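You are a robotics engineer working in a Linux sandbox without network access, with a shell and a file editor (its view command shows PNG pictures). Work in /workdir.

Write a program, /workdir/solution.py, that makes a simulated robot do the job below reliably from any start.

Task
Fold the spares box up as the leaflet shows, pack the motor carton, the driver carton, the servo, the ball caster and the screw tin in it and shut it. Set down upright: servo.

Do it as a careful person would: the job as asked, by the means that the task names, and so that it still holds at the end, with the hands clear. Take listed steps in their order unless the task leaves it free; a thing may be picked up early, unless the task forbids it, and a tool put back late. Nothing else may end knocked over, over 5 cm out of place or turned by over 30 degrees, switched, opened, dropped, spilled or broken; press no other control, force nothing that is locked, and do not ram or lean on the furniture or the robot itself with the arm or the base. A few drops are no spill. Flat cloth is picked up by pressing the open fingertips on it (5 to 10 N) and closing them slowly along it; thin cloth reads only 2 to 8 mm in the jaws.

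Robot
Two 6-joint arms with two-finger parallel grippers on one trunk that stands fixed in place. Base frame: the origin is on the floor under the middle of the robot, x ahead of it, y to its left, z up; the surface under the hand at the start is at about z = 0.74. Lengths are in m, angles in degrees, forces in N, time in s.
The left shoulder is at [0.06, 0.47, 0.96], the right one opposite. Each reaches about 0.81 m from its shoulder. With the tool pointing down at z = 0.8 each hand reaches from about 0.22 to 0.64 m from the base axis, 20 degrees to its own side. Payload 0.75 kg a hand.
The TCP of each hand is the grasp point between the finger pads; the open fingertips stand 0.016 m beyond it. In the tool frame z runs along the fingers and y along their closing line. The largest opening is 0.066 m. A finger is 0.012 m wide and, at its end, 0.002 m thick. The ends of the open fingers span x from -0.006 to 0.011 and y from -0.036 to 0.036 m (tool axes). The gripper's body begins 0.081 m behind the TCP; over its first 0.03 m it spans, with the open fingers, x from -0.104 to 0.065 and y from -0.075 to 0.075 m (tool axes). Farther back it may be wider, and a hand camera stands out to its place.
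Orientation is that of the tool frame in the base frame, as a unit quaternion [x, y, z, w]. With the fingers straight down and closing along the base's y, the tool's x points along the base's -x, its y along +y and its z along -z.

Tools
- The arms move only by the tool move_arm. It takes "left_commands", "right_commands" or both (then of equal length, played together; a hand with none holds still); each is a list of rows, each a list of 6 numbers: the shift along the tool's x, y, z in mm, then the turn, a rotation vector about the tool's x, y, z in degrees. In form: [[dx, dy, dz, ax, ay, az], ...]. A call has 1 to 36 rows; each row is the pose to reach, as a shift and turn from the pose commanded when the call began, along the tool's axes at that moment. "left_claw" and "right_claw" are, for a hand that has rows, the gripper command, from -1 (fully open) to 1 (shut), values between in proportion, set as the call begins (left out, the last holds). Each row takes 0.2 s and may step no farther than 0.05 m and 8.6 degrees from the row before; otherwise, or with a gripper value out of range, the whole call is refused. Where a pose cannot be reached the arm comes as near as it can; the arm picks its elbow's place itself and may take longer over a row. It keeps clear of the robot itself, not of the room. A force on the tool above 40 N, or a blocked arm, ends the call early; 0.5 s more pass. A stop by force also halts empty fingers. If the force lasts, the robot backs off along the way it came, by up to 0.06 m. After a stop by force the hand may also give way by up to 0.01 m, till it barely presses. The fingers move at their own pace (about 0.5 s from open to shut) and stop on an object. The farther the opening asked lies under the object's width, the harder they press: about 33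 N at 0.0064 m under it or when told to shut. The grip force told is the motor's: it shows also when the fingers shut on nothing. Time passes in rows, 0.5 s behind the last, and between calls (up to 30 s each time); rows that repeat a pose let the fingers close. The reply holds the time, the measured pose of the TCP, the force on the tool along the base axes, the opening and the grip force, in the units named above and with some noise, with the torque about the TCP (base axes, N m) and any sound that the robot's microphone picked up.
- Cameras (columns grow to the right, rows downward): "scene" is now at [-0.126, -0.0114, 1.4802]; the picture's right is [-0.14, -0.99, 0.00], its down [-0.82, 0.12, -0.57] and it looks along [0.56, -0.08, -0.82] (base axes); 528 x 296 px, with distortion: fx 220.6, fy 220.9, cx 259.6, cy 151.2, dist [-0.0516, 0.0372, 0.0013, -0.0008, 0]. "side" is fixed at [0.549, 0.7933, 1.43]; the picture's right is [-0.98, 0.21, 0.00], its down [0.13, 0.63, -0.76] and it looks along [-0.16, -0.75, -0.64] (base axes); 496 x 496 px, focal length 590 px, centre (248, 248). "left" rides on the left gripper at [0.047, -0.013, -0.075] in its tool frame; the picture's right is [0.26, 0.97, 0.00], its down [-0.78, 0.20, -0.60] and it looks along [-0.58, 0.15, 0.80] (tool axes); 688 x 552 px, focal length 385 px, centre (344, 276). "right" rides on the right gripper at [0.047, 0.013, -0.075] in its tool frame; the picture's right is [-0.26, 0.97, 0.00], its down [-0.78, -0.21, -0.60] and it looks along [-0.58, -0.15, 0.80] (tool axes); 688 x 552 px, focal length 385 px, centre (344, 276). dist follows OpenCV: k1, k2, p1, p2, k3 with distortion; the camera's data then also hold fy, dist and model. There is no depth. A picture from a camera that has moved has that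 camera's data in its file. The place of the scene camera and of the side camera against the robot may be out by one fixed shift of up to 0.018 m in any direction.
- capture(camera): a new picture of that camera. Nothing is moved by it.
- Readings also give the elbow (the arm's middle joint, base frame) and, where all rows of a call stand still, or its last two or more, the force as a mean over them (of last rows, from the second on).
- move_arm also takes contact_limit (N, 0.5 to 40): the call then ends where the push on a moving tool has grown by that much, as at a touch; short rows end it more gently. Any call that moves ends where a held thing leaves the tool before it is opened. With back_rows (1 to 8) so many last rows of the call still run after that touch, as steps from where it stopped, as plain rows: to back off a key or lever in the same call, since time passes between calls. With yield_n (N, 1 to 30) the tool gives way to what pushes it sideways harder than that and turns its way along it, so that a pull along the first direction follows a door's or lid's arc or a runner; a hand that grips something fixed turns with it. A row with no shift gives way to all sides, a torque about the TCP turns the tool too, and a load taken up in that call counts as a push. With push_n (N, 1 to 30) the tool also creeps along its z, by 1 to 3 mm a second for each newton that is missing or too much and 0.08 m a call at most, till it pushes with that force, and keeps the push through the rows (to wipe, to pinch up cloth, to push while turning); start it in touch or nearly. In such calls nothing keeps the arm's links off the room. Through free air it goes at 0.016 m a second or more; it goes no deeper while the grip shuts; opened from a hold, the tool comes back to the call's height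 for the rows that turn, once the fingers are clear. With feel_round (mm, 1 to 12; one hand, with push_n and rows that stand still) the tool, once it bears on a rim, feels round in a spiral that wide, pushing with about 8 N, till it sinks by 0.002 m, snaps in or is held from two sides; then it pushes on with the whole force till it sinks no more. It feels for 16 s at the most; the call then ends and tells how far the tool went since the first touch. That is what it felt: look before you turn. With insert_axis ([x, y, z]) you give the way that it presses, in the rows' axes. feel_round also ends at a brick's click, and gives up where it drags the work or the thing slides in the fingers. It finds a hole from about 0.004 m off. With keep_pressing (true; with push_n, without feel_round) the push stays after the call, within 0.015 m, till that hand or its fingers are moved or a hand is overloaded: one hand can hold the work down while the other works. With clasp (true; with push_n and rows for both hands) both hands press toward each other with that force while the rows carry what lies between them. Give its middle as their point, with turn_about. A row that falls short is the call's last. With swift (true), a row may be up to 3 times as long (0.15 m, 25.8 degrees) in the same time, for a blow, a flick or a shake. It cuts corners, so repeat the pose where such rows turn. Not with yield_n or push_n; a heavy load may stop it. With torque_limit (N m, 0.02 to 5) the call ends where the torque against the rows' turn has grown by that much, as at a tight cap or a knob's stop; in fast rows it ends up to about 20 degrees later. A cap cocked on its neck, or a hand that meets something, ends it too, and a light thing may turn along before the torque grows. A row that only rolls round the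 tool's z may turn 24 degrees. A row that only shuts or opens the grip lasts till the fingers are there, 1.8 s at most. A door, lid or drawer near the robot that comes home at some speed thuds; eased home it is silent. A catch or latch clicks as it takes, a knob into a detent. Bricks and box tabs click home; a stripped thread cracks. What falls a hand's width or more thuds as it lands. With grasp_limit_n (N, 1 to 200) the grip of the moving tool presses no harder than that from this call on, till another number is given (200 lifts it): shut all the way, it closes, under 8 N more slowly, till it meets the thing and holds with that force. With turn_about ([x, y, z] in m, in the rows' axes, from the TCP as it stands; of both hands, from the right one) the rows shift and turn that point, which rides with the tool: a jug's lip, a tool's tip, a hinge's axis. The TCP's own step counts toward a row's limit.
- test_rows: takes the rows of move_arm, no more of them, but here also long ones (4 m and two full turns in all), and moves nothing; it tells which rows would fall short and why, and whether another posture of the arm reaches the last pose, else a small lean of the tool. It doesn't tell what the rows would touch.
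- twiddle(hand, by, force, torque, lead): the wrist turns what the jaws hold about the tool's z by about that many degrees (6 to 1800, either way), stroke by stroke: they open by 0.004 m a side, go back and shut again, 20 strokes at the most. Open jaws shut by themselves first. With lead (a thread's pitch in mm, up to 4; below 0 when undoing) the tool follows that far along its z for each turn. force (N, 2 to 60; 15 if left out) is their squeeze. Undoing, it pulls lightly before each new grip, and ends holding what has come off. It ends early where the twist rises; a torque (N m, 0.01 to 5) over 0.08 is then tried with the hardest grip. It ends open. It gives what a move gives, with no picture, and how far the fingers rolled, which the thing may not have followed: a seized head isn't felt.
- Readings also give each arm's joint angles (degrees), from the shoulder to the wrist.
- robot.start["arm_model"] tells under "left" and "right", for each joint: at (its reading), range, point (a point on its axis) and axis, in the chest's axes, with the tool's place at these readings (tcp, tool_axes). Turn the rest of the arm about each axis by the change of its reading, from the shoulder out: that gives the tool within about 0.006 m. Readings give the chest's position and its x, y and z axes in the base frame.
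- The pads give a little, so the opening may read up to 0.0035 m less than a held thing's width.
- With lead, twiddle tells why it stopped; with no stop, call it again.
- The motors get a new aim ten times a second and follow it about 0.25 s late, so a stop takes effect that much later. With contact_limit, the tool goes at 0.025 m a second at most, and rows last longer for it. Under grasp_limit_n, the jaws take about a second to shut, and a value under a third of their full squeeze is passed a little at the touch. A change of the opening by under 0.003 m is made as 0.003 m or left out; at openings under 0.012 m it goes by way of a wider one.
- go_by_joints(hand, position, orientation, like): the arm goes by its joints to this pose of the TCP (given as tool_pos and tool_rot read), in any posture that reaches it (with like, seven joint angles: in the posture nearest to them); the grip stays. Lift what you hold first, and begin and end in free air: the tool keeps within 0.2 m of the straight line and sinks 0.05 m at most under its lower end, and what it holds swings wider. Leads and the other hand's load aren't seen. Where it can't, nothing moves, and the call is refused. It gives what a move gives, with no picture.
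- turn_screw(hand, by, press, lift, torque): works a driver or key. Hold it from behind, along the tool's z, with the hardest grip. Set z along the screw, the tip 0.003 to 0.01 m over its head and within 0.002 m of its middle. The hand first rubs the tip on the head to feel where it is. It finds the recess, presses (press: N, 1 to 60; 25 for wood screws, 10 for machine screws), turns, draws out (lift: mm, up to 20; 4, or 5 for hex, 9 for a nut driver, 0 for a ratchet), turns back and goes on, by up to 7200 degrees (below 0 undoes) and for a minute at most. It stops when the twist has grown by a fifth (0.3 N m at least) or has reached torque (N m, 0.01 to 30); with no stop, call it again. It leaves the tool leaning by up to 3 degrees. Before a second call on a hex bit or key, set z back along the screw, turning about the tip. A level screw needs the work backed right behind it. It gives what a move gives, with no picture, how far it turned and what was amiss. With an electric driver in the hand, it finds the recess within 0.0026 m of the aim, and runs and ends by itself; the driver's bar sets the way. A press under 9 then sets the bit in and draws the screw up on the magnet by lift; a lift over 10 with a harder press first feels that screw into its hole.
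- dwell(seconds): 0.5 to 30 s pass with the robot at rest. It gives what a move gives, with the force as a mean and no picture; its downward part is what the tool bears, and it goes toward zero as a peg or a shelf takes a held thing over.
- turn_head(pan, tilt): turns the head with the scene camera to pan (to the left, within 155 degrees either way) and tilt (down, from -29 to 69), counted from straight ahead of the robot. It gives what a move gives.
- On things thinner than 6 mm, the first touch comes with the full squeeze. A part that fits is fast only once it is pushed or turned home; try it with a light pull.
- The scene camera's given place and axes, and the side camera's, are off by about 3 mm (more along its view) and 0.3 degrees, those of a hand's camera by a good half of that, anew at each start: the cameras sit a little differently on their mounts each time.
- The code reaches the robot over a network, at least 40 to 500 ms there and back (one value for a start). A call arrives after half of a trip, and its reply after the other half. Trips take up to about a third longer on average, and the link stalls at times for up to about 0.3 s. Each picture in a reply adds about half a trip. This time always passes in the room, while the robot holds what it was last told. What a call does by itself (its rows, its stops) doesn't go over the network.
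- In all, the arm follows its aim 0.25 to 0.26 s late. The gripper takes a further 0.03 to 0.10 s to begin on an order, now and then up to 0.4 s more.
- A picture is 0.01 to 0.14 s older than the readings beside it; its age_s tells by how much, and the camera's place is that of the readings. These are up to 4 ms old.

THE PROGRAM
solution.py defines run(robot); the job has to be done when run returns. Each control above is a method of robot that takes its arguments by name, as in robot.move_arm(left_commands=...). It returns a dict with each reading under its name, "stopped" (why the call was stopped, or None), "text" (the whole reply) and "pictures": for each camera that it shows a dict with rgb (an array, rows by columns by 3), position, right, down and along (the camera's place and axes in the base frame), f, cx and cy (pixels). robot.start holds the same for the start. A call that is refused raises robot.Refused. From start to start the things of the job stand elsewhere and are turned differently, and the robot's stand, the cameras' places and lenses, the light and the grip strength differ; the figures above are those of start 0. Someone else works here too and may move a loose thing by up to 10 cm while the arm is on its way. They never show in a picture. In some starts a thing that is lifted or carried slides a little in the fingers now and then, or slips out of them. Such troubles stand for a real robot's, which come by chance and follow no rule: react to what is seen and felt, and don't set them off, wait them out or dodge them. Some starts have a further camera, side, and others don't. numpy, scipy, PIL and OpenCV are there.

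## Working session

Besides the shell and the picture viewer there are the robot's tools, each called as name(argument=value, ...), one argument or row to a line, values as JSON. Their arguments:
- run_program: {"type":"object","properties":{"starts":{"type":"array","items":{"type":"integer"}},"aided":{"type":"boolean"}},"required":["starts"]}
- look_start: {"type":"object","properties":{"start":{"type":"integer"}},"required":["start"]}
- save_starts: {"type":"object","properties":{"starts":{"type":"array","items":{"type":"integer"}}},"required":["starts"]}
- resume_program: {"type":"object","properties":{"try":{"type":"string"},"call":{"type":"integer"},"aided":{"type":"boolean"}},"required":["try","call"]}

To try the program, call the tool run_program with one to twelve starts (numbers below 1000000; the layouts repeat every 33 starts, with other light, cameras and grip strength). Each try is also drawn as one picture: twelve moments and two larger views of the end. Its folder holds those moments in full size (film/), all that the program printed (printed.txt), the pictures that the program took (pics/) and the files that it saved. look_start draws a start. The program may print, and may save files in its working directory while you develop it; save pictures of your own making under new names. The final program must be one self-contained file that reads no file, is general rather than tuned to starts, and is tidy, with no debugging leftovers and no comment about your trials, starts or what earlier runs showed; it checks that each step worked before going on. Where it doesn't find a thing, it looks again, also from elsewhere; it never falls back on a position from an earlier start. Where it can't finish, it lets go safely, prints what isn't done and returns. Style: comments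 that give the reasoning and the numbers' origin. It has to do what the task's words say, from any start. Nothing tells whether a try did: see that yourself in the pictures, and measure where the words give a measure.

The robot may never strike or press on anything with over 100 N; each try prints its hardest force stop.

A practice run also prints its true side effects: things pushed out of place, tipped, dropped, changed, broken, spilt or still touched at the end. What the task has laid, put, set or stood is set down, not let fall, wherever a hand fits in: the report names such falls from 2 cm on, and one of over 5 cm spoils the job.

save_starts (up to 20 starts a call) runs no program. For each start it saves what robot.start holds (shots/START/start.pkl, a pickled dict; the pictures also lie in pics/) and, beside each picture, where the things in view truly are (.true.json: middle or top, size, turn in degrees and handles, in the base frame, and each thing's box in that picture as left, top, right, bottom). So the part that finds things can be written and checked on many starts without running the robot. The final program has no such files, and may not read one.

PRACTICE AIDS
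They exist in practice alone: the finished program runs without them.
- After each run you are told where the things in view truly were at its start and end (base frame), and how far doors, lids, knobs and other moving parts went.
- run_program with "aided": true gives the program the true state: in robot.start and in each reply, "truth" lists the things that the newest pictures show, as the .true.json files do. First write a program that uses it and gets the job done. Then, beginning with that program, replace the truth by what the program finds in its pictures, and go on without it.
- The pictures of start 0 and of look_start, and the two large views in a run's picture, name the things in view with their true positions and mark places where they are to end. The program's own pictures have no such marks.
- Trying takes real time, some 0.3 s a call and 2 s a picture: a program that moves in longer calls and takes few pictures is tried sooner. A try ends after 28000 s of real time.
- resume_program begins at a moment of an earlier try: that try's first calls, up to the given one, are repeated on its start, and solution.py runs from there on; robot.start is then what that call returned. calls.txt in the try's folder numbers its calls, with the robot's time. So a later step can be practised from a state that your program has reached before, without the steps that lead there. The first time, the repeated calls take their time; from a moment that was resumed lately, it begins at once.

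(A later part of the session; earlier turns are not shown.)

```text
truly, at the end (base frame, m): spares box middle [0.362, -0.002, 0.741], turned 0.0 degrees; motor carton middle [0.413, 0.005, 0.758], turned 90.0 degrees; spares box inside top [0.362, 0.0, 0.743], turned 0.0 degrees; driver carton middle [0.315, -0.02, 0.752], turned -91.0 degrees; servo middle [0.37, -0.021, 0.758], turned 90.0 degrees; ball caster middle [0.369, 0.04, 0.754], turned -41.0 degrees; screw tin middle [0.317, 0.038, 0.753], turned 85.0 degrees; green plug middle [0.331, -0.415, 0.746], turned -90.0 degrees; yellow plug middle [0.331, -0.37, 0.746], turned -90.0 degrees; green lead middle [0.455, -0.417, 0.743]; orange plug middle [0.331, -0.325, 0.746], turned -90.0 degrees; yellow lead middle [0.455, -0.372, 0.743]; orange lead middle [0.455, -0.327, 0.743]; red plug middle [0.331, -0.28, 0.746], turned -90.0 degrees; red lead middle [0.455, -0.282, 0.743]; green plug middle [0.579, -0.415, 0.746], turned -90.0 degrees
truly, parts that move: spares box left side turns from 90 (shut) to 0 (open) degrees: 0 at the start, -0.1 to 130.6 on the way, 88.6 at the end; spares box left back ear turns from 90 (shut) to 0 (open) degrees: 0 at the start, 0 to 142.7 on the way, 89.4 at the end; spares box left front ear turns from 90 (shut) to 0 (open) degrees: -0 at the start, -2.1 to 140.9 on the way, 89.6 at the end; spares box front wall turns from 90 (shut) to 0 (open) degrees: -0 at the start, -1 to 91.3 on the way, 89.4 at the end; spares box back wall turns from 90 (shut) to 0 (open) degrees: -0 at the start, -3.7 to 90.6 on the way, 87.2 at the end; spares box wall top turns from 90 (shut) to 0 (open) degrees: -0 at the start, -0.2 to 96.9 on the way, 85.9 at the end; spares box lid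 flap turns from 90 (shut) to 0 (open) degrees: 0 at the start, -15.8 to 103.6 on the way, 84.4 at the end; spares box inner wall turns from 90 (shut) to 0 (open) degrees: 0 at the start, -0.1 to 109.1 on the way, 94.6 at the end
beginning the step anew: the motor carton has been moved

start 172: the program ran to its end; ended at 1384 s after 800 calls; force stops 0; side effects: none; picture: runs/073_start172/film.png
truly, at the start (base frame, m): spares box middle [0.404, 0.131, 0.741], turned -7.0 degrees; motor carton middle [0.582, -0.123, 0.755], turned -108.0 degrees; spares box inside top [0.404, 0.133, 0.743], turned -7.0 degrees; driver carton middle [0.51, -0.134, 0.749], turned 0.0 degrees; servo middle [0.43, -0.105, 0.755], turned -163.0 degrees; ball caster middle [0.282, -0.039, 0.751], turned -5.0 degrees; screw tin middle [0.331, -0.101, 0.75], turned -19.0 degrees; red lead middle [0.455, -0.232, 0.743]; orange lead middle [0.455, -0.277, 0.743]; yellow lead middle [0.455, -0.322, 0.743]; red plug middle [0.331, -0.23, 0.746], turned -90.0 degrees; orange plug middle [0.331, -0.275, 0.746], turned -90.0 degrees; green lead middle [0.455, -0.367, 0.743]; yellow plug middle [0.331, -0.32, 0.746], turned -90.0 degrees; red plug middle [0.579, -0.23, 0.746], turned -90.0 degrees; orange plug middle [0.579, -0.275, 0.746], turned -90.0 degrees
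truly, at the end (base frame, m): spares box middle [0.359, 0.0, 0.741], turned -1.0 degrees; motor carton middle [0.41, 0.006, 0.758], turned -91.0 degrees; spares box inside top [0.359, 0.002, 0.743], turned -1.0 degrees; driver carton middle [0.311, -0.021, 0.752], turned 90.0 degrees; servo middle [0.365, -0.023, 0.758], turned -91.0 degrees; ball caster middle [0.366, 0.041, 0.754], turned -26.0 degrees; screw tin middle [0.313, 0.037, 0.753], turned -6.0 degrees; green plug middle [0.331, -0.365, 0.746], turned -90.0 degrees; yellow plug middle [0.331, -0.32, 0.746], turned -90.0 degrees; green lead middle [0.455, -0.367, 0.743]; yellow lead middle [0.455, -0.322, 0.743]; orange plug middle [0.331, -0.275, 0.746], turned -90.0 degrees; orange lead middle [0.455, -0.277, 0.743]; red plug middle [0.331, -0.23, 0.746], turned -90.0 degrees; green plug middle [0.579, -0.365, 0.746], turned -90.0 degrees; red lead middle [0.455, -0.232, 0.743]
truly, parts that move: spares box lid flap turns from 90 (shut) to 0 (open) degrees: 0 at the start, -15.2 to 103.4 on the way, 84.9 at the end; spares box left lid wing turns from 90 (shut) to 0 (open) degrees: 0 at the start, -0.4 to 145.5 on the way, 87.5 at the end; spares box lid turns from 90 (shut) to 0 (open) degrees: 0 at the start, -0.8 to 93.2 on the way, 93.2 at the end; spares box back wall turns from 90 (shut) to 0 (open) degrees: -0 at the start, -1.3 to 90.6 on the way, 87.2 at the end; spares box left back ear turns from 90 (shut) to 0 (open) degrees: 0 at the start, 0 to 142.6 on the way, 89.6 at the end; spares box left side turns from 90 (shut) to 0 (open) degrees: 0 at the start, -0.1 to 131.7 on the way, 88.7 at the end; spares box right back ear turns from 90 (shut) to 0 (open) degrees: 0 at the start, -7.3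 to 142.3 on the way, 89.6 at the end; spares box right lid wing turns from 90 (shut) to 0 (open) degrees: 0 at the start, 0 to 144.4 on the way, 87.5 at the end

start 173: the program ran to its end; ended at 1860 s after 907 calls; force stops 0; side effects: none; picture: runs/073_start173/film.png
truly, at the start (base frame, m): spares box middle [0.459, 0.132, 0.741], turned -3.0 degrees; motor carton middle [0.62, -0.093, 0.755], turned -68.0 degrees; spares box inside top [0.459, 0.134, 0.743], turned -3.0 degrees; driver carton middle [0.505, -0.132, 0.749], turned -92.0 degrees; servo middle [0.292, -0.09, 0.755], turned -82.0 degrees; ball caster middle [0.434, -0.139, 0.751], turned -166.0 degrees; screw tin middle [0.272, 0.035, 0.75], turned 59.0 degrees; spares box left side middle [0.345, 0.138, 0.741], turned to 0.0 degrees (shut 90.0, open 0.0); spares box left front ear middle [0.34, 0.036, 0.741], turned to -0.0 degrees (shut 90.0, open 0.0); spares box front wall middle [0.454, 0.033, 0.741], turned to -0.0 degrees (shut 90.0, open 0.0); spares box left back ear middle [0.35, 0.237, 0.741], turned to 0.0 degrees (shut 90.0, open 0.0); spares box wall top middle [0.452, 0.007, 0.741], turned to -0.0 degrees (shut 90.0, open 0.0); spares box inner wall middle [0.451, -0.018, 0.741], turned to 0.0 degrees (shut 90.0, open 0.0); red plug middle [0.331, -0.23, 0.746], turned -90.0 degrees; spares box back wall middle [0.464, 0.231, 0.741], turned to -0.0 degrees (shut 90.0, open 0.0); orange plug middle [0.331, -0.275, 0.746], turned -90.0 degrees
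truly, at the end (base frame, m): spares box middle [0.355, 0.004, 0.741], turned 0.0 degrees; motor carton middle [0.406, 0.01, 0.758], turned -90.0 degrees; spares box inside top [0.355, 0.006, 0.743], turned 0.0 degrees; driver carton middle [0.307, -0.018, 0.752], turned -88.0 degrees; servo middle [0.361, -0.018, 0.758], turned -89.0 degrees; ball caster middle [0.36, 0.041, 0.754], turned -175.0 degrees; screw tin middle [0.308, 0.038, 0.753], turned 133.0 degrees; green plug middle [0.331, -0.365, 0.746], turned -90.0 degrees; spares box lid flap middle [0.354, 0.232, 0.868], turned to 61.7 degrees (shut 90.0, open 0.0); yellow plug middle [0.331, -0.32, 0.746], turned -90.0 degrees; green lead middle [0.455, -0.367, 0.743]; yellow lead middle [0.455, -0.322, 0.743]; orange plug middle [0.331, -0.275, 0.746], turned -90.0 degrees; orange lead middle [0.455, -0.277, 0.743]; red plug middle [0.331, -0.23, 0.746], turned -90.0 degrees; spares box lid middle [0.354, 0.176, 0.809], turned to 0.0 degrees (shut 90.0, open 0.0)
truly, parts that move: spares box left side turns from 90 (shut) to 0 (open) degrees: 0 at the start, -0.1 to 131.3 on the way, 88.6 at the end; spares box left front ear turns from 90 (shut) to 0 (open) degrees: -0 at the start, -1.3 to 140.8 on the way, 89.6 at the end; spares box front wall turns from 90 (shut) to 0 (open) degrees: -0 at the start, -1.1 to 91.4 on the way, 89.5 at the end; spares box left back ear turns from 90 (shut) to 0 (open) degrees: 0 at the start, 0 to 142.4 on the way, 84.2 at the end; spares box wall top turns from 90 (shut) to 0 (open) degrees: -0 at the start, -0.2 to 95.9 on the way, 78.2 at the end; spares box inner wall turns from 90 (shut) to 0 (open) degrees: 0 at the start, 0 to 109.2 on the way, 100.7 at the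 end; spares box back wall turns from 90 (shut) to 0 (open) degrees: -0 at the start, -1.4 to 82.7 on the way, 35.3 at the end; spares box lid flap turns from 90 (shut) to 0 (open) degrees: 0 at the start, -13.8 to 104.6 on the way, 61.7 at the end
beginning the step anew: the box does not look as it should
beginning the step anew: the box does not look as it should
beginning the step anew: the box does not look as it should
beginning the step anew: the box does not look as it should
beginning the step anew: the box does not look as it should
beginning the step anew: the box does not look as it should
beginning the step anew: the box does not look as it should
beginning the step anew: the box does not look as it should
beginning the step anew: the box does not look as it should
beginning the step anew: the box does not look as it should
beginning the step anew: the box does not look as it should
beginning the step anew: the box does not look as it should
beginning the step anew: the box does not look as it should
Giving up: the step keeps going wrong. Not done: pack the five things; shut the lid

start 174: the program ran to its end; ended at 1706 s after 935 calls; force stops 1, the hardest at 40 N; side effects: none; picture: runs/073_start174/film.png
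truly, at the start (base frame, m): spares box middle [0.404, 0.204, 0.741], turned 0.0 degrees; motor carton middle [0.575, -0.116, 0.755], turned -162.0 degrees; spares box inside top [0.404, 0.205, 0.743], turned 0.0 degrees; driver carton middle [0.545, -0.037, 0.749], turned 163.0 degrees; servo middle [0.46, -0.108, 0.755], turned -75.0 degrees; ball caster middle [0.407, -0.013, 0.751], turned -107.0 degrees; screw tin middle [0.311, -0.057, 0.75], turned -21.0 degrees; red plug middle [0.331, -0.18, 0.746], turned -90.0 degrees; orange plug middle [0.331, -0.225, 0.746], turned -90.0 degrees; yellow plug middle [0.331, -0.27, 0.746], turned -90.0 degrees; red lead middle [0.455, -0.182, 0.743]; orange lead middle [0.455, -0.227, 0.743]; yellow lead middle [0.455, -0.272, 0.743]; green plug middle [0.331, -0.315, 0.746], turned -90.0 degrees; spares box left side middle [0.29, 0.205, 0.741], turned to 0.0 degrees (shut 90.0, open 0.0); green lead middle [0.455, -0.317, 0.743]
truly, at the end (base frame, m): spares box middle [0.357, 0.003, 0.741], turned 0.0 degrees; motor carton middle [0.411, 0.009, 0.758], turned -91.0 degrees; spares box inside top [0.357, 0.005, 0.743], turned 0.0 degrees; driver carton middle [0.309, -0.017, 0.752], turned -91.0 degrees; servo middle [0.364, -0.02, 0.758], turned -90.0 degrees; ball caster middle [0.364, 0.042, 0.754], turned -127.0 degrees; screw tin middle [0.309, 0.04, 0.753], turned -8.0 degrees; green plug middle [0.331, -0.315, 0.746], turned -90.0 degrees; green lead middle [0.455, -0.317, 0.743]; yellow plug middle [0.331, -0.27, 0.746], turned -90.0 degrees; yellow lead middle [0.455, -0.272, 0.743]; orange plug middle [0.331, -0.225, 0.746], turned -90.0 degrees; orange lead middle [0.455, -0.227, 0.743]; green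 plug middle [0.579, -0.315, 0.746], turned -90.0 degrees; red plug middle [0.331, -0.18, 0.746], turned -90.0 degrees; yellow plug middle [0.579, -0.27, 0.746], turned -90.0 degrees
truly, parts that move: spares box left side turns from 90 (shut) to 0 (open) degrees: 0 at the start, -0.1 to 132.1 on the way, 88.7 at the end; spares box lid flap turns from 90 (shut) to 0 (open) degrees: 0 at the start, -15.1 to 104 on the way, 85.8 at the end; spares box left lid wing turns from 90 (shut) to 0 (open) degrees: 0 at the start, 0 to 145.9 on the way, 87.4 at the end; spares box lid turns from 90 (shut) to 0 (open) degrees: 0 at the start, -2.1 to 92.2 on the way, 92.2 at the end; spares box left back ear turns from 90 (shut) to 0 (open) degrees: 0 at the start, 0 to 142.5 on the way, 89.3 at the end; spares box right lid wing turns from 90 (shut) to 0 (open) degrees: 0 at the start, 0 to 143 on the way, 87.4 at the end; spares box back wall turns from 90 (shut) to 0 (open) degrees: -0 at the start, -9.1 to 90.6 on the way, 87.1 at the end; spares box right back ear turns from 90 (shut) to 0 (open) degrees: 0 at the start, 0 to 142.1 on the way, 89.3 at the end
beginning the step anew: stopped in row 1 (left hand): the force on the tool passed its limit at 40 N (the readings are from after the stop); the commanded pose is now the measured one

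start 175: the program ran to its end; ended at 1815 s after 790 calls; force stops 0; side effects: none; picture: runs/073_start175/film.png
truly, at the start (base frame, m): spares box middle [0.433, 0.094, 0.741], turned 27.0 degrees; motor carton middle [0.648, -0.135, 0.755], turned 149.0 degrees; spares box inside top [0.432, 0.096, 0.743], turned 27.0 degrees; driver carton middle [0.527, -0.158, 0.749], turned -75.0 degrees; servo middle [0.306, -0.222, 0.755], turned 152.0 degrees; ball caster middle [0.284, -0.069, 0.751], turned 30.0 degrees; screw tin middle [0.372, -0.152, 0.75], turned 139.0 degrees; red plug middle [0.331, -0.28, 0.746], turned -90.0 degrees; orange plug middle [0.331, -0.325, 0.746], turned -90.0 degrees; red lead middle [0.455, -0.282, 0.743]; spares box left front ear middle [0.378, -0.049, 0.741], turned to -0.0 degrees (shut 90.0, open 0.0); spares box left back ear middle [0.286, 0.13, 0.741], turned to 0.0 degrees (shut 90.0, open 0.0); orange lead middle [0.455, -0.327, 0.743]; yellow plug middle [0.331, -0.37, 0.746], turned -90.0 degrees; spares box left side middle [0.331, 0.042, 0.741], turned to 0.0 degrees (shut 90.0, open 0.0); spares box back wall middle [0.387, 0.182, 0.741], turned to -0.0 degrees (shut 90.0, open 0.0)
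truly, at the end (base frame, m): spares box middle [0.349, -0.005, 0.741], turned -2.0 degrees; motor carton middle [0.401, 0.001, 0.758], turned -92.0 degrees; spares box inside top [0.349, -0.004, 0.743], turned -2.0 degrees; driver carton middle [0.303, -0.027, 0.752], turned -91.0 degrees; servo middle [0.354, -0.026, 0.758], turned -92.0 degrees; ball caster middle [0.357, 0.033, 0.754], turned 55.0 degrees; screw tin middle [0.304, 0.036, 0.753], turned 138.0 degrees; green plug middle [0.331, -0.415, 0.746], turned -90.0 degrees; yellow plug middle [0.331, -0.37, 0.746], turned -90.0 degrees; green lead middle [0.455, -0.417, 0.743]; orange plug middle [0.331, -0.325, 0.746], turned -90.0 degrees; yellow lead middle [0.455, -0.372, 0.743]; red plug middle [0.331, -0.28, 0.746], turned -90.0 degrees; orange lead middle [0.455, -0.327, 0.743]; red lead middle [0.455, -0.282, 0.743]; green plug middle [0.579, -0.415, 0.746], turned -90.0 degrees
truly, parts that move: spares box left front ear turns from 90 (shut) to 0 (open) degrees: -0 at the start, -1.4 to 140.8 on the way, 89.6 at the end; spares box left back ear turns from 90 (shut) to 0 (open) degrees: 0 at the start, 0 to 142.3 on the way, 89.5 at the end; spares box left side turns from 90 (shut) to 0 (open) degrees: 0 at the start, -0.1 to 130.3 on the way, 88.8 at the end; spares box back wall turns from 90 (shut) to 0 (open) degrees: -0 at the start, -4.3 to 90.6 on the way, 87.3 at the end; spares box lid flap turns from 90 (shut) to 0 (open) degrees: 0 at the start, -14.8 to 108.9 on the way, 84.1 at the end; spares box inner wall turns from 90 (shut) to 0 (open) degrees: 0 at the start, 0 to 109.3 on the way, 88.9 at the end; spares box right lid wing turns from 90 (shut) to 0 (open) degrees: 0 at the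 start, 0 to 146.1 on the way, 87.6 at the end; spares box lid turns from 90 (shut) to 0 (open) degrees: -0 at the start, -0.5 to 93.9 on the way, 93.9 at the end

start 176: the program ran to its end; ended at 1696 s after 906 calls; force stops 0; side effects: none; picture: runs/073_start176/film.png
truly, at the start (base frame, m): spares box middle [0.389, 0.206, 0.741], turned 28.0 degrees; motor carton middle [0.49, -0.101, 0.755], turned 126.0 degrees; spares box inside top [0.388, 0.208, 0.743], turned 28.0 degrees; driver carton middle [0.593, -0.084, 0.749], turned -155.0 degrees; servo middle [0.436, -0.015, 0.755], turned -152.0 degrees; ball caster middle [0.356, -0.051, 0.751], turned 69.0 degrees; screw tin middle [0.28, 0.033, 0.75], turned -33.0 degrees; red plug middle [0.331, -0.18, 0.746], turned -90.0 degrees; spares box front wall middle [0.435, 0.118, 0.741], turned to -0.0 degrees (shut 90.0, open 0.0); spares box right side middle [0.49, 0.259, 0.741], turned to 0.0 degrees (shut 90.0, open 0.0); spares box back wall middle [0.343, 0.294, 0.741], turned to -0.0 degrees (shut 90.0, open 0.0); orange plug middle [0.331, -0.225, 0.746], turned -90.0 degrees; spares box wall top middle [0.447, 0.096, 0.741], turned to -0.0 degrees (shut 90.0, open 0.0); spares box right front ear middle [0.537, 0.169, 0.741], turned to -0.0 degrees (shut 90.0, open 0.0); spares box left side middle [0.288, 0.153, 0.741], turned to 0.0 degrees (shut 90.0, open 0.0); red lead middle [0.455, -0.182, 0.743]
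truly, at the end (base frame, m): spares box middle [0.365, 0.001, 0.741], turned 0.0 degrees; motor carton middle [0.417, 0.009, 0.758], turned -90.0 degrees; spares box inside top [0.365, 0.003, 0.743], turned 0.0 degrees; servo middle [0.373, -0.016, 0.758], turned -89.0 degrees; ball caster middle [0.372, 0.042, 0.754], turned 52.0 degrees; screw tin middle [0.319, 0.038, 0.753], turned -27.0 degrees; green plug middle [0.331, -0.315, 0.746], turned -90.0 degrees; green lead middle [0.455, -0.317, 0.743]; yellow plug middle [0.331, -0.27, 0.746], turned -90.0 degrees; yellow lead middle [0.455, -0.272, 0.743]; orange plug middle [0.331, -0.225, 0.746], turned -90.0 degrees; orange lead middle [0.455, -0.227, 0.743]; green plug middle [0.579, -0.315, 0.746], turned -90.0 degrees; red plug middle [0.331, -0.18, 0.746], turned -90.0 degrees; yellow plug middle [0.579, -0.27, 0.746], turned -90.0 degrees; red lead middle [0.455, -0.182, 0.743]
truly, parts that move: spares box front wall turns from 90 (shut) to 0 (open) degrees: -0 at the start, -1.4 to 91.4 on the way, 89.4 at the end; spares box right side turns from 90 (shut) to 0 (open) degrees: 0 at the start, -0.1 to 131 on the way, 89.1 at the end; spares box back wall turns from 90 (shut) to 0 (open) degrees: -0 at the start, -1.5 to 90.6 on the way, 87.2 at the end; spares box wall top turns from 90 (shut) to 0 (open) degrees: -0 at the start, -0.2 to 96.6 on the way, 86.3 at the end; spares box right front ear turns from 90 (shut) to 0 (open) degrees: -0 at the start, -0.1 to 139.8 on the way, 89.6 at the end; spares box left side turns from 90 (shut) to 0 (open) degrees: 0 at the start, -0.1 to 130.3 on the way, 89.2 at the end; spares box left front ear turns from 90 (shut) to 0 (open) degrees: -0 at the start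, -0.8 to 142.2 on the way, 89.6 at the end; spares box lid flap turns from 90 (shut) to 0 (open) degrees: 0 at the start, -14.4 to 105.4 on the way, 85 at the end

start 177: the program ran to its end; ended at 1407 s after 816 calls; force stops 0; side effects: none; picture: runs/073_start177/film.png
truly, at the start (base frame, m): spares box middle [0.467, 0.108, 0.741], turned 6.0 degrees; motor carton middle [0.348, -0.147, 0.755], turned 162.0 degrees; spares box inside top [0.467, 0.109, 0.743], turned 6.0 degrees; driver carton middle [0.514, -0.132, 0.749], turned -87.0 degrees; servo middle [0.589, -0.137, 0.755], turned -144.0 degrees; ball caster middle [0.312, -0.221, 0.751], turned -63.0 degrees; screw tin middle [0.308, -0.058, 0.75], turned 129.0 degrees; spares box left side middle [0.353, 0.095, 0.741], turned to 0.0 degrees (shut 90.0, open 0.0); spares box left front ear middle [0.364, -0.006, 0.741], turned to -0.0 degrees (shut 90.0, open 0.0); red plug middle [0.331, -0.28, 0.746], turned -90.0 degrees; spares box left back ear middle [0.343, 0.194, 0.741], turned to 0.0 degrees (shut 90.0, open 0.0); red lead middle [0.455, -0.282, 0.743]; orange plug middle [0.331, -0.325, 0.746], turned -90.0 degrees; spares box front wall middle [0.477, 0.009, 0.741], turned to -0.0 degrees (shut 90.0, open 0.0); spares box wall top middle [0.48, -0.017, 0.741], turned to -0.0 degrees (shut 90.0, open 0.0); orange lead middle [0.455, -0.327, 0.743]
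truly, at the end (base frame, m): spares box middle [0.356, -0.005, 0.741], turned -1.0 degrees; motor carton middle [0.408, 0.001, 0.758], turned -91.0 degrees; spares box inside top [0.356, -0.004, 0.743], turned -1.0 degrees; driver carton middle [0.307, -0.025, 0.752], turned -92.0 degrees; servo middle [0.361, -0.025, 0.758], turned -91.0 degrees; ball caster middle [0.362, 0.034, 0.754], turned -62.0 degrees; screw tin middle [0.309, 0.034, 0.753], turned 142.0 degrees; green plug middle [0.331, -0.415, 0.746], turned -90.0 degrees; yellow plug middle [0.331, -0.37, 0.746], turned -90.0 degrees; green lead middle [0.455, -0.417, 0.743]; orange plug middle [0.331, -0.325, 0.746], turned -90.0 degrees; yellow lead middle [0.455, -0.372, 0.743]; orange lead middle [0.455, -0.327, 0.743]; red plug middle [0.331, -0.28, 0.746], turned -90.0 degrees; red lead middle [0.455, -0.282, 0.743]; green plug middle [0.579, -0.415, 0.746], turned -90.0 degrees
truly, parts that move: spares box left side turns from 90 (shut) to 0 (open) degrees: 0 at the start, -0.4 to 130.8 on the way, 88.6 at the end; spares box left front ear turns from 90 (shut) to 0 (open) degrees: -0 at the start, -1.4 to 141.4 on the way, 89.6 at the end; spares box left back ear turns from 90 (shut) to 0 (open) degrees: 0 at the start, 0 to 141.7 on the way, 89.6 at the end; spares box front wall turns from 90 (shut) to 0 (open) degrees: -0 at the start, -2.3 to 91.4 on the way, 89.4 at the end; spares box wall top turns from 90 (shut) to 0 (open) degrees: -0 at the start, -0.1 to 96.9 on the way, 84.7 at the end; spares box inner wall turns from 90 (shut) to 0 (open) degrees: 0 at the start, -0.1 to 110.6 on the way, 95.8 at the end; spares box lid flap turns from 90 (shut) to 0 (open) degrees: 0 at the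 start, -14.6 to 113.5 on the way, 85.2 at the end; spares box left lid wing turns from 90 (shut) to 0 (open) degrees: 0 at the start, -0.4 to 143.3 on the way, 87.5 at the end

start 178: the program ran to its end; ended at 1512 s after 848 calls; force stops 0; side effects: none; picture: runs/073_start178/film.png
truly, at the start (base frame, m): spares box middle [0.447, 0.121, 0.741], turned -12.0 degrees; motor carton middle [0.629, -0.102, 0.755], turned -132.0 degrees; spares box inside top [0.447, 0.123, 0.743], turned -12.0 degrees; driver carton middle [0.533, -0.161, 0.749], turned 87.0 degrees; servo middle [0.458, -0.131, 0.755], turned 108.0 degrees; ball caster middle [0.394, -0.17, 0.751], turned 3.0 degrees; screw tin middle [0.29, -0.064, 0.75], turned 106.0 degrees; spares box left side middle [0.335, 0.144, 0.741], turned to 0.0 degrees (shut 90.0, open 0.0); spares box left front ear middle [0.314, 0.045, 0.741], turned to -0.0 degrees (shut 90.0, open 0.0); spares box front wall middle [0.426, 0.024, 0.741], turned to -0.0 degrees (shut 90.0, open 0.0); spares box wall top middle [0.421, -0.002, 0.741], turned to -0.0 degrees (shut 90.0, open 0.0); spares box left back ear middle [0.355, 0.241, 0.741], turned to 0.0 degrees (shut 90.0, open 0.0); spares box inner wall middle [0.416, -0.027, 0.741], turned to 0.0 degrees (shut 90.0, open 0.0); red plug middle [0.331, -0.28, 0.746], turned -90.0 degrees; spares box back wall middle [0.467, 0.218, 0.741], turned to -0.0 degrees (shut 90.0, open 0.0); orange plug middle [0.331, -0.325, 0.746], turned -90.0 degrees
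truly, at the end (base frame, m): spares box middle [0.361, -0.002, 0.741], turned -2.0 degrees; motor carton middle [0.413, 0.007, 0.758], turned -90.0 degrees; spares box inside top [0.361, -0.001, 0.743], turned -2.0 degrees; driver carton middle [0.312, -0.021, 0.752], turned 87.0 degrees; servo middle [0.364, -0.023, 0.758], turned 87.0 degrees; ball caster middle [0.371, 0.039, 0.754], turned 1.0 degrees; screw tin middle [0.317, 0.038, 0.753], turned 110.0 degrees; green plug middle [0.331, -0.415, 0.746], turned -90.0 degrees; yellow plug middle [0.331, -0.37, 0.746], turned -90.0 degrees; green lead middle [0.455, -0.417, 0.743]; orange plug middle [0.331, -0.325, 0.746], turned -90.0 degrees; yellow lead middle [0.455, -0.372, 0.743]; orange lead middle [0.455, -0.327, 0.743]; red plug middle [0.331, -0.28, 0.746], turned -90.0 degrees; red lead middle [0.455, -0.282, 0.743]; green plug middle [0.579, -0.415, 0.746], turned -90.0 degrees
truly, parts that move: spares box left side turns from 90 (shut) to 0 (open) degrees: 0 at the start, -0.1 to 130.5 on the way, 88.7 at the end; spares box left front ear turns from 90 (shut) to 0 (open) degrees: -0 at the start, -1.3 to 141 on the way, 89.6 at the end; spares box front wall turns from 90 (shut) to 0 (open) degrees: -0 at the start, -1 to 90.9 on the way, 89.4 at the end; spares box wall top turns from 90 (shut) to 0 (open) degrees: -0 at the start, -0.2 to 97.5 on the way, 87.4 at the end; spares box left back ear turns from 90 (shut) to 0 (open) degrees: 0 at the start, 0 to 142 on the way, 89.9 at the end; spares box inner wall turns from 90 (shut) to 0 (open) degrees: 0 at the start, 0 to 107.6 on the way, 93.1 at the end; spares box back wall turns from 90 (shut) to 0 (open) degrees: -0 at the start, -1.5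 to 90.6 on the way, 87.5 at the end; spares box left lid wing turns from 90 (shut) to 0 (open) degrees: 0 at the start, 0 to 145.3 on the way, 87.5 at the end

start 179: the program ran to its end; ended at 1445 s after 786 calls; force stops 0; side effects: none; picture: runs/073_start179/film.png
truly, at the start (base frame, m): spares box middle [0.445, 0.057, 0.741], turned -1.0 degrees; motor carton middle [0.647, -0.132, 0.755], turned 175.0 degrees; spares box inside top [0.445, 0.059, 0.743], turned -1.0 degrees; driver carton middle [0.516, -0.17, 0.749], turned -91.0 degrees; servo middle [0.438, -0.212, 0.755], turned -94.0 degrees; ball caster middle [0.385, -0.16, 0.751], turned -137.0 degrees; screw tin middle [0.294, -0.171, 0.75], turned -173.0 degrees; yellow lead middle [0.455, -0.372, 0.743]; orange lead middle [0.455, -0.327, 0.743]; green lead middle [0.455, -0.417, 0.743]; yellow plug middle [0.331, -0.37, 0.746], turned -90.0 degrees; orange plug middle [0.331, -0.325, 0.746], turned -90.0 degrees; green plug middle [0.331, -0.415, 0.746], turned -90.0 degrees; red lead middle [0.455, -0.282, 0.743]; red plug middle [0.331, -0.28, 0.746], turned -90.0 degrees; spares box left side middle [0.331, 0.059, 0.741], turned to 0.0 degrees (shut 90.0, open 0.0)
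truly, at the end (base frame, m): spares box middle [0.364, -0.006, 0.741], turned -1.0 degrees; motor carton middle [0.416, 0.006, 0.758], turned -93.0 degrees; spares box inside top [0.364, -0.004, 0.743], turned -1.0 degrees; driver carton middle [0.316, -0.021, 0.752], turned -92.0 degrees; servo middle [0.379, -0.038, 0.758], turned -92.0 degrees; ball caster middle [0.371, 0.039, 0.754], turned -126.0 degrees; screw tin middle [0.318, 0.037, 0.753], turned -175.0 degrees; green plug middle [0.331, -0.415, 0.746], turned -90.0 degrees; yellow plug middle [0.331, -0.37, 0.746], turned -90.0 degrees; green lead middle [0.455, -0.417, 0.743]; orange plug middle [0.331, -0.325, 0.746], turned -90.0 degrees; yellow lead middle [0.455, -0.372, 0.743]; orange lead middle [0.455, -0.327, 0.743]; red plug middle [0.331, -0.28, 0.746], turned -90.0 degrees; red lead middle [0.455, -0.282, 0.743]; green plug middle [0.579, -0.415, 0.746], turned -90.0 degrees
truly, parts that move: spares box left side turns from 90 (shut) to 0 (open) degrees: 0 at the start, -0.1 to 131.4 on the way, 88.7 at the end; spares box lid flap turns from 90 (shut) to 0 (open) degrees: 0 at the start, -15.1 to 104.1 on the way, 85.1 at the end; spares box left lid wing turns from 90 (shut) to 0 (open) degrees: 0 at the start, 0 to 143.1 on the way, 87.6 at the end; spares box back wall turns from 90 (shut) to 0 (open) degrees: -0 at the start, -3.1 to 90.6 on the way, 87.3 at the end; spares box left back ear turns from 90 (shut) to 0 (open) degrees: 0 at the start, 0 to 142.1 on the way, 89.7 at the end; spares box lid turns from 90 (shut) to 0 (open) degrees: 0 at the start, -5 to 94.2 on the way, 94.2 at the end; spares box right back ear turns from 90 (shut) to 0 (open) degrees: 0 at the start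, -6.5 to 141.7 on the way, 89.6 at the end; spares box right lid wing turns from 90 (shut) to 0 (open) degrees: 0 at the start, 0 to 145.8 on the way, 87.6 at the end
beginning the step anew: the box has been moved
```

View /workdir/runs/073_start173/film.png

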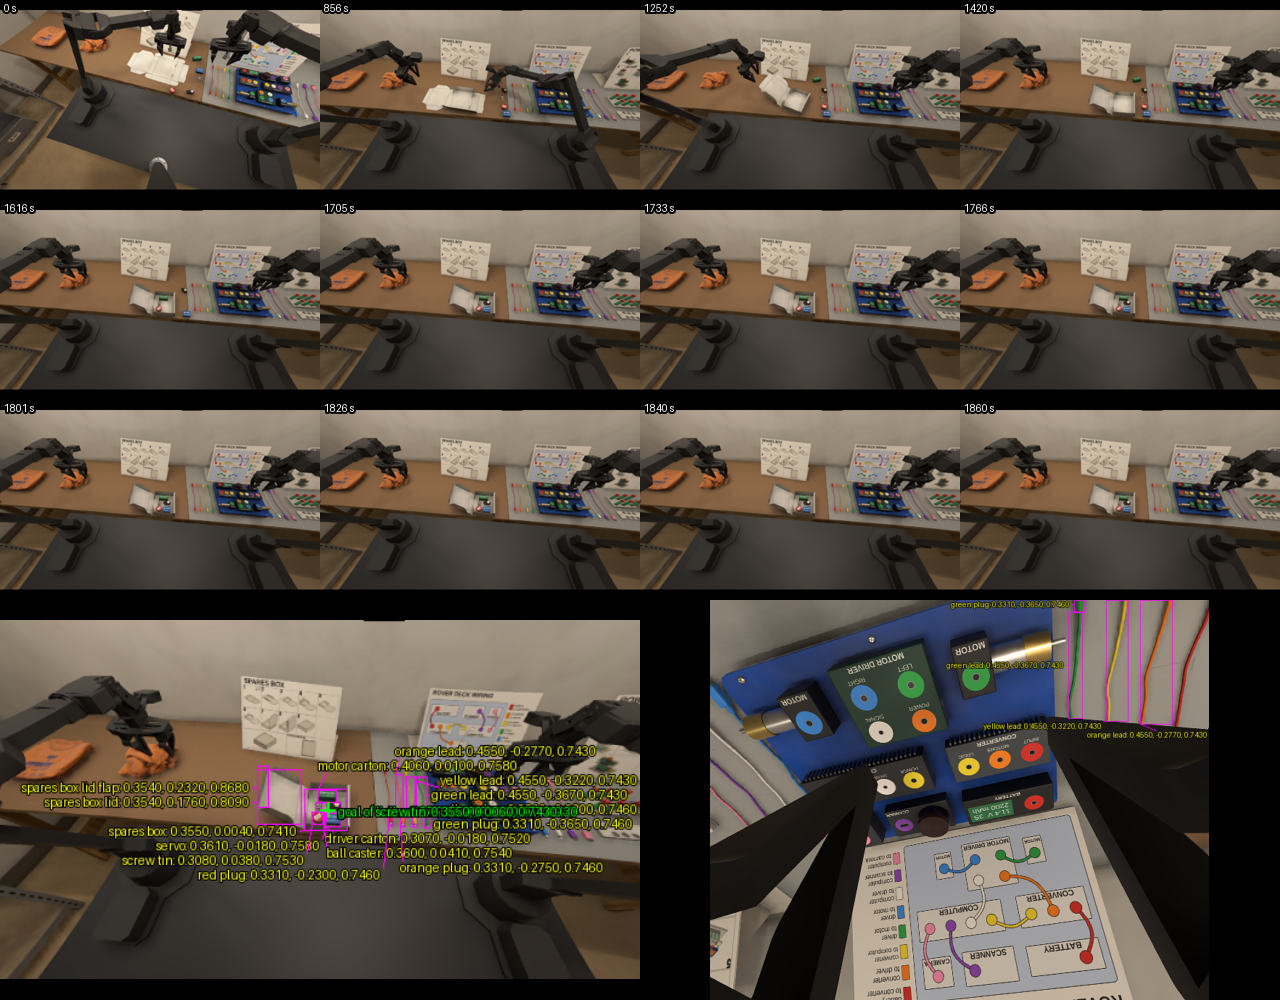

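```bash
cd /workdir; cp solution.py v/solution_073.py; ls runs/073_start173 runs/073_start173/pics | head -20; ls runs/073_start173/pics | wc -l;  ls runs/073_start173/pics | grep png | tail -50 | tr '\n' ' '; tail -60 runs/073_start173/calls.txt | cut -c1-110
```

```text
runs/073_start173:
calls.txt
film
film.png
pics
printed.txt
solution.py

runs/073_start173/pics:
000_left.json
000_left.png
000_right.json
000_right.png
000_scene.json
000_scene.png
000_side.json
000_side.png
007_scene.json
007_scene.png
010_left.json
472
804_scene.png 807_right.png 811_right.png 815_right.png 824_scene.png 825_scene.png 828_right.png 830_scene.png 833_right.png 837_right.png 841_right.png 851_scene.png 852_scene.png 855_right.png 859_left.png 860_scene.png 864_scene.png 867_scene.png 870_scene.png 873_scene.png 876_left.png 877_scene.png 879_scene.png 880_scene.png 883_right.png 887_left.png 888_scene.png 892_scene.png 895_left.png 896_scene.png 900_scene.png 903_scene.png 906_left.png 907_scene.png 911_scene.png 914_scene.png 917_left.png 918_scene.png 922_scene.png 925_left.png 926_scene.png 930_scene.png 933_scene.png 936_left.png 937_scene.png 939_scene.png 940_scene.png 943_right.png 947_left.png 948_scene.png 848 1766.1 s capture
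849 1768.7 s go_by_joints
850 1770.2 s move_arm
851 1770.6 s capture
852 1771.1 s capture
853 1774.8 s move_arm
854 1776.3 s move_arm
855 1778.2 s go_by_joints
856 1778.6 s capture
857 1781.3 s move_arm
858 1782.8 s move_arm
859 1783.2 s capture
860 1786.2 s go_by_joints
861 1787.7 s move_arm
862 1788.0 s capture
863 1788.6 s capture
864 1792.3 s move_arm
865 1793.8 s move_arm
866 1795.6 s go_by_joints
867 1796.0 s capture
868 1798.6 s move_arm
869 1800.1 s move_arm
870 1800.5 s capture
871 1803.5 s go_by_joints
872 1805.0 s move_arm
873 1805.3 s capture
874 1805.9 s capture
875 1809.7 s move_arm
876 1811.2 s move_arm
877 1813.0 s go_by_joints
878 1813.4 s capture
879 1816.4 s go_by_joints
880 1817.9 s move_arm
881 1818.3 s capture
882 1818.9 s capture
883 1822.8 s move_arm
884 1824.2 s move_arm
885 1826.1 s go_by_joints
886 1826.5 s capture
887 1828.8 s move_arm
888 1830.3 s move_arm
889 1830.7 s capture
890 1833.4 s go_by_joints
891 1834.9 s move_arm
892 1835.2 s capture
893 1835.8 s capture
894 1840.0 s go_by_joints
895 1840.4 s capture
896 1841.0 s capture
897 1843.5 s go_by_joints
898 1845.0 s move_arm
899 1845.3 s capture
900 1848.9 s go_by_joints
901 1850.7 s go_by_joints
902 1852.2 s move_arm
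903 1852.6 s capture
904 1853.1 s capture
905 1856.1 s move_arm
906 1857.6 s move_arm
907 1859.5 s go_by_joints
```

```bash
cd /workdir; cat src/d_see.py; cat runs/073_start173/pics/860_scene.json | head -c 900; cat v/t_crop.py
```

```text
# ---------------------------------------------------------------- seeing the card

class View:
    """One picture and the true pose of its camera. Colours are in units of the table's."""

    def __init__(self, picture, camera, spread=(0.001, 0.15 * DEG)):
        self.camera = camera
        self.spread = np.repeat(spread, 3)      # how far that pose may be out
        self.focal = np.array([picture["f"], picture.get("fy", picture["f"])])
        self.centre = np.array([picture["cx"], picture["cy"]]) - 0.5
        self.dist = picture.get("dist", [0] * 5)
        rgb = cv2.GaussianBlur(picture["rgb"].astype(np.float32), (0, 0), 0.7) + 5
        # Whatever the light, log(red / blue) is 0.45 to 0.75 on the table and 0.45 less on card.
        tint = np.log(rgb[..., 0] / rgb[..., 2])
        wood = (abs(tint - 0.6) < 0.25) & (rgb[..., 1] > 55)
        self.rgb = rgb / (np.median(rgb[wood], 0) if wood.any() else np.float32([125, 95, 70]))
        self.shape = tint.shape

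    def project(self, P, camera=None):
        """Pixels of points in the base frame, with OpenCV's distortion."""
        Q = apply(inv(self.camera if camera is None else camera), P)
        x, y = np.moveaxis(np.clip(Q[..., :2] / np.maximum(Q[..., 2:], 0.01), -8, 8), -1, 0)
        k1, k2, p1, p2, k3 = self.dist
        r = np.minimum(x * x + y * y, 2.5)      # the polynomial only holds inside the picture
        g = 1 + r * (k1 + r * (k2 + r * k3))
        return np.stack([x * g + 2 * p1 * x * y + p2 * (r + 2 * x * x),
                         y * g + 2 * p2 * x * y + p1 * (r + 2 * y * y)], -1) * self.focal + self.centre

    def colours(self, pixels):
        """Colours at these pixels; black outside the picture."""
        return cv2.remap(self.rgb, pixels.astype(np.float32), None, cv2.INTER_LINEAR,
                         borderValue=(0.01,) * 3)

    def cover(self, polygons):
        """Mask of the pixels that these polygons cover."""
        mask = np.zeros(self.shape, np.uint8)
        for P in polygons:
            cv2.fillPoly(mask, [np.round(self.project(P) * 8).astype(np.int32)], 1, shift=3)
        return mask


def is_wood(c):
    return (abs(np.log(c[..., 2] / c[..., 0])) < 0.17) & (c[..., 1] > 0.4)


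def is_card(c):
    return (abs(np.log(c[..., 2] / c[..., 0]) - 0.47) < 0.22) & (c[..., 1] > 0.85)


def faces(box, angles):
    """Both faces of every panel as polygons in the base frame."""
    frames = fold(angles)
    return [apply(box, apply(frames[name], [(u, v, z) for u, v in PANELS[name][3]]) / 1000)
            for name in PANELS for z in (0, CARD)]


def shaded(view, shape):
    """Mask of the outer faces that the lamp does not reach; they may take the table's colour."""
    eye = view.camera[:3, 3]
    return view.cover([P for P, Q in zip(shape[::2], shape[1::2])
                       if (Q - P)[0] @ (eye - P[0]) < 0 and (Q - P)[0, 2] > -0.001]) > 0


def edge_points():
    """A point every 4 mm along each panel's outline: its panel, place, way along and way out."""
    rows = []
    for k, (_, _, _, outline) in enumerate(PANELS.values()):
        A = np.array(outline, float)
        B = np.roll(A, -1, 0)
        sense = np.sign(np.sum(A[:, 0] * B[:, 1] - A[:, 1] * B[:, 0]))
        for a, b in zip(A, B):
            length = np.linalg.norm(b - a)
            if length > 6:
                t = (b - a) / length
                rows += [[k, *(a + t * s), 0, *t, 0, sense * t[1], -sense * t[0], 0]
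                         for s in np.linspace(2.5, length - 2.5, max(2, int(length / 4)))]
    rows = np.array(rows)
    return rows[:, 0].astype(int), rows[:, 1:4], rows[:, 4:7], rows[:, 7:]


EDGES = edge_points()


def placed(box, angles, panel, P):
    """Points of the flat blank (mm), each on the panel of that number, in the base frame."""
    F = np.array(list(fold(angles).values()))[panel]
    return apply(box, (np.einsum("nij,nj->ni", F[:, :3, :3], P) + F[:, :3, 3]) / 1000)


def skyline(view, box, angles):
    """The edge points that stand against the background: panel, point, pixel and normal."""
    panel, P, along, out = EDGES
    low, high, ahead, beyond = (placed(box, angles, panel, P + d) for d in (0, CARD * Z, along, out))
    inside = np.sum((high - low) * (view.camera[:3, 3] - low), 1, keepdims=True) > 0    # which face shows
    low, high, ahead, beyond = map(view.project, (low, high, ahead, beyond))
    t = ahead - low
    normal = t[:, ::-1] * (1, -1) / (np.linalg.norm(t, axis=1, keepdims=True) + 1e-9)
    normal *= np.sign(np.sum(normal * (beyond - low), 1, keepdims=True))
    # The cut edge is mostly brown, so the white ends close to the face that shows.
    hidden = inside == (np.sum(normal * (high - low), 1, keepdims=True) > 0)
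    height = 0.5 + np.where(inside, 1, -1) * np.where(hidden, 0.35, 0.12)
    pixel = low + height * (high - low)
    shape = faces(box, angles)
    card, dim = view.cover(shape), shaded(view, shape)
    keep = np.all((pixel > 6) & (pixel < np.array(view.shape[::-1]) - 7), 1)
    for d, mask in ((2.5, card), (5, card), (-1.5, dim)):
        col, row = np.round(np.where(keep[:, None], pixel + d * normal, 0)).astype(int).T
        keep &= mask[row, col] == 0
    return panel[keep], (P + height * CARD * Z)[keep], pixel[keep], normal[keep]


def find_edges(view, pixel, normal, reach):
    """How far along each normal (pixels) card gives way to table; NaN where it does not."""
    s = np.arange(-np.ceil(reach.max()) - 3, np.ceil(reach.max()) + 3.1, 0.5)
    c = view.colours(pixel[:, None] + normal[:, None] * s[:, None])
    # Blue less red is zero on the table, in shadow too, and mixes linearly across an edge.
    pale = c[..., 2] - c[..., 0]
    drop = (pale[:, 4:-8] - pale[:, 8:-4]) * (is_card(c[:, :-12]) & is_wood(c[:, 12:]))
    s = s[6:-6]
    best = np.argmax(drop * (abs(s) <= reach[:, None]) / (1 + (s / reach[:, None]) ** 2), 1)
    near = np.clip(best[:, None] + np.arange(-3, 4), 0, len(s) - 1)
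    rows = np.arange(len(best))[:, None]
    slope = np.maximum(pale[:, 4:-8] - pale[:, 8:-4], 0)[rows, near] ** 2
    offset = np.sum(slope * s[near], 1) / (slope.sum(1) + 1e-9) + 0.23   # the shaded cut eats into the white
    return np.where((drop[rows[:, 0], best] > 0.08) & (abs(s[best]) <= reach), offset, np.nan)


def fit(views, box, angles, spread, loose):
    """Move the box, its `loose` creases and the cameras till the outline lies on the card's edges.

    `spread` (m, radians) and `loose` (degrees for each crease) say how far these may be out.
    Edges are sought in a band that narrows from round to round. Returns the box, the angles,
    the number of edge points that fit, and the covariance.
    """
    names, cameras = list(loose), [v.camera for v in views]
    scale = np.concatenate([[spread[0], spread[0], spread[1]], list(loose.values()),
                            *(v.spread for v in views)])

    def unpack(x):
        y = x * scale
        bent = {**angles, **{n: angles[n] + d for n, d in zip(names, y[3:])}}
        return (box @ twist([y[0], y[1], 0, 0, 0, y[2]]), bent,
                [c @ twist(t) for c, t in zip(cameras, y[3 + len(names):].reshape(-1, 6))])

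    x, n = np.zeros(len(scale)), len(scale)
    for doubt in (2.5, 1.5, 0.9, 0.5, 0.25, 0.12, 0.06, 0.03, 0):
        B, A, C = unpack(x)
        nudged = [unpack(x + 0.01 * e) for e in np.eye(n)]
        rows, misses, widths = [np.zeros((0, n))], [[]], [[]]
        for k, view in enumerate(views):
            view.camera = C[k]
            panel, P, pixel, normal = skyline(view, B, A)
            if len(P):
                J = np.stack([np.sum((view.project(placed(b, a, panel, P), c[k]) - pixel) * normal, 1)
                              for b, a, c in nudged], 1) / 0.01
                reach = np.clip(doubt * np.linalg.norm(J, axis=1), 3, 50)
                miss = find_edges(view, pixel, normal, reach)
                seen = np.isfinite(miss)
                rows.append(J[seen])
                misses.append(miss[seen])
                widths.append(reach[seen] / 4)
        J, miss, width = np.vstack(rows), np.concatenate(misses), np.concatenate(widths)
        step = np.zeros(n)
        for _ in range(4):
            # Cauchy weights; neighbouring points err alike, so each counts as if 2 pixels sure.
            w = 1 / (1 + ((miss - J @ step) / width) ** 2) / np.maximum(2, width) ** 2
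            H = J.T @ (J * w[:, None]) + np.eye(n)
            step = np.linalg.solve(H, J.T @ (w * miss) - x)
        x += step
    B, A, C = unpack(x)
    for view, camera in zip(views, C):
        view.camera = camera
    return B, A, int(np.sum(abs(miss - J @ step) < 1.2)), np.linalg.inv(H) * np.outer(scale, scale)


CELL = 0.004            # the table as a grid: rows run along x, columns along y
GRID = np.stack(np.meshgrid(np.arange(0.05, 0.85, CELL), np.arange(-0.55, 0.75, CELL), [TABLE],
                            indexing="ij"), -1)[:, :, 0]


def cells(P):
    """Column and row of points in the grid."""
    return (np.asarray(P)[..., 1::-1] - GRID[0, 0, 1::-1]) / CELL


def cast(P, eye):
    """Where the rays from the eye through these points meet the table."""
    return eye + (P - eye) * (eye[2] - TABLE) / np.maximum(eye[2] - P[..., 2:], 0.02)


def lookup(grid, P):
    """The values of the cells under these points."""
    col, row = np.round(cells(P)).astype(int).T
    return grid[np.clip(row, 0, grid.shape[0] - 1), np.clip(col, 0, grid.shape[1] - 1)]


def grid_cover(polygons):
    """Mask of the cells under these polygons."""
    mask = np.zeros(GRID.shape[:2], np.uint8)
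    for P in polygons:
        cv2.fillPoly(mask, [np.round(cells(P) * 8).astype(np.int32)], 1, shift=3)
    return mask


def search(view, box, angles, reach, turns, brown=1):
    """Slide the box's shape over the table to where it is card within and table round about.

    Returns the score (up to 1) and the pose.
    """
    c = view.colours(view.project(GRID))
    wood, card = np.float32(is_wood(c)), np.float32(is_card(c) * brown)
    n, found = int(reach / CELL), []
    wood, card = (np.pad(a, n) for a in (wood, card))
    for a in turns:
        B = box @ pose(turn(UP, a * DEG))
        shape = grid_cover([cast(P, view.camera[:3, 3]) for P in faces(B, angles)])
        ring = cv2.dilate(shape, np.ones((7, 7))) - shape
        band = shape - cv2.erode(shape, np.ones((7, 7)))
        score = (cv2.matchTemplate(wood, np.float32(ring) - shape, cv2.TM_CCORR)
                 + cv2.matchTemplate(card, np.float32(band) - 0.7 * np.float32(ring), cv2.TM_CCORR))
        i, j = np.unravel_index(score.argmax(), score.shape)
        found.append((score.max() / (ring.sum() + band.sum()), shifted(B, np.r_[i - n, j - n, 0] * CELL)))
    return max(found, key=lambda f: f[0])
{"position": [-0.1249, 0.0072, 1.4808], "right": [0.0876, -0.9962, 0.0], "down": [-0.8165, -0.0718, -0.5729], "along": [0.5706, 0.0502, -0.8197], "f": 191.6, "cx": 259.6, "cy": 151.2, "fy": 191.8, "dist": [-0.0516, 0.0372, 0.0013, -0.0008, 0], "model": "radial", "age_s": 0.024}"""crop round a thing: t_crop.py name RUN:call ..."""
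from x3 import *
name={'s':'servo','c':'ball caster'}[sys.argv[1]];tiles=[]
for a in sys.argv[2:]:
    run,n=a.split(':');run='%s_start%s'%tuple(run.split('_'));S=load_shots(run,lambda h:h['n']==int(n))[-1];im=S['pic']['rgb']
    v=View(S['pic'],S['camera']);c=apply(S['gauge'],S['things'][name]['centre']);x,y=v.project(c).round().astype(int)
    w=int(0.05*v.focal[0]/np.linalg.norm(c-v.camera[:3,3]))
    im=np.pad(im,((w,w),(w,w),(0,0)))[y:y+2*w,x:x+2*w];im=cv2.resize(im,(300,300),interpolation=cv2.INTER_CUBIC).copy();cv2.putText(im,a,(4,16),0,.5,(255,255,0),1);tiles.append(im)
while len(tiles)%5: tiles.append(tiles[0]*0)
cv2.imwrite('/workdir/pics/t.png',np.vstack([np.hstack(tiles[i:i+5]) for i in range(0,len(tiles),5)])[...,::-1])
```

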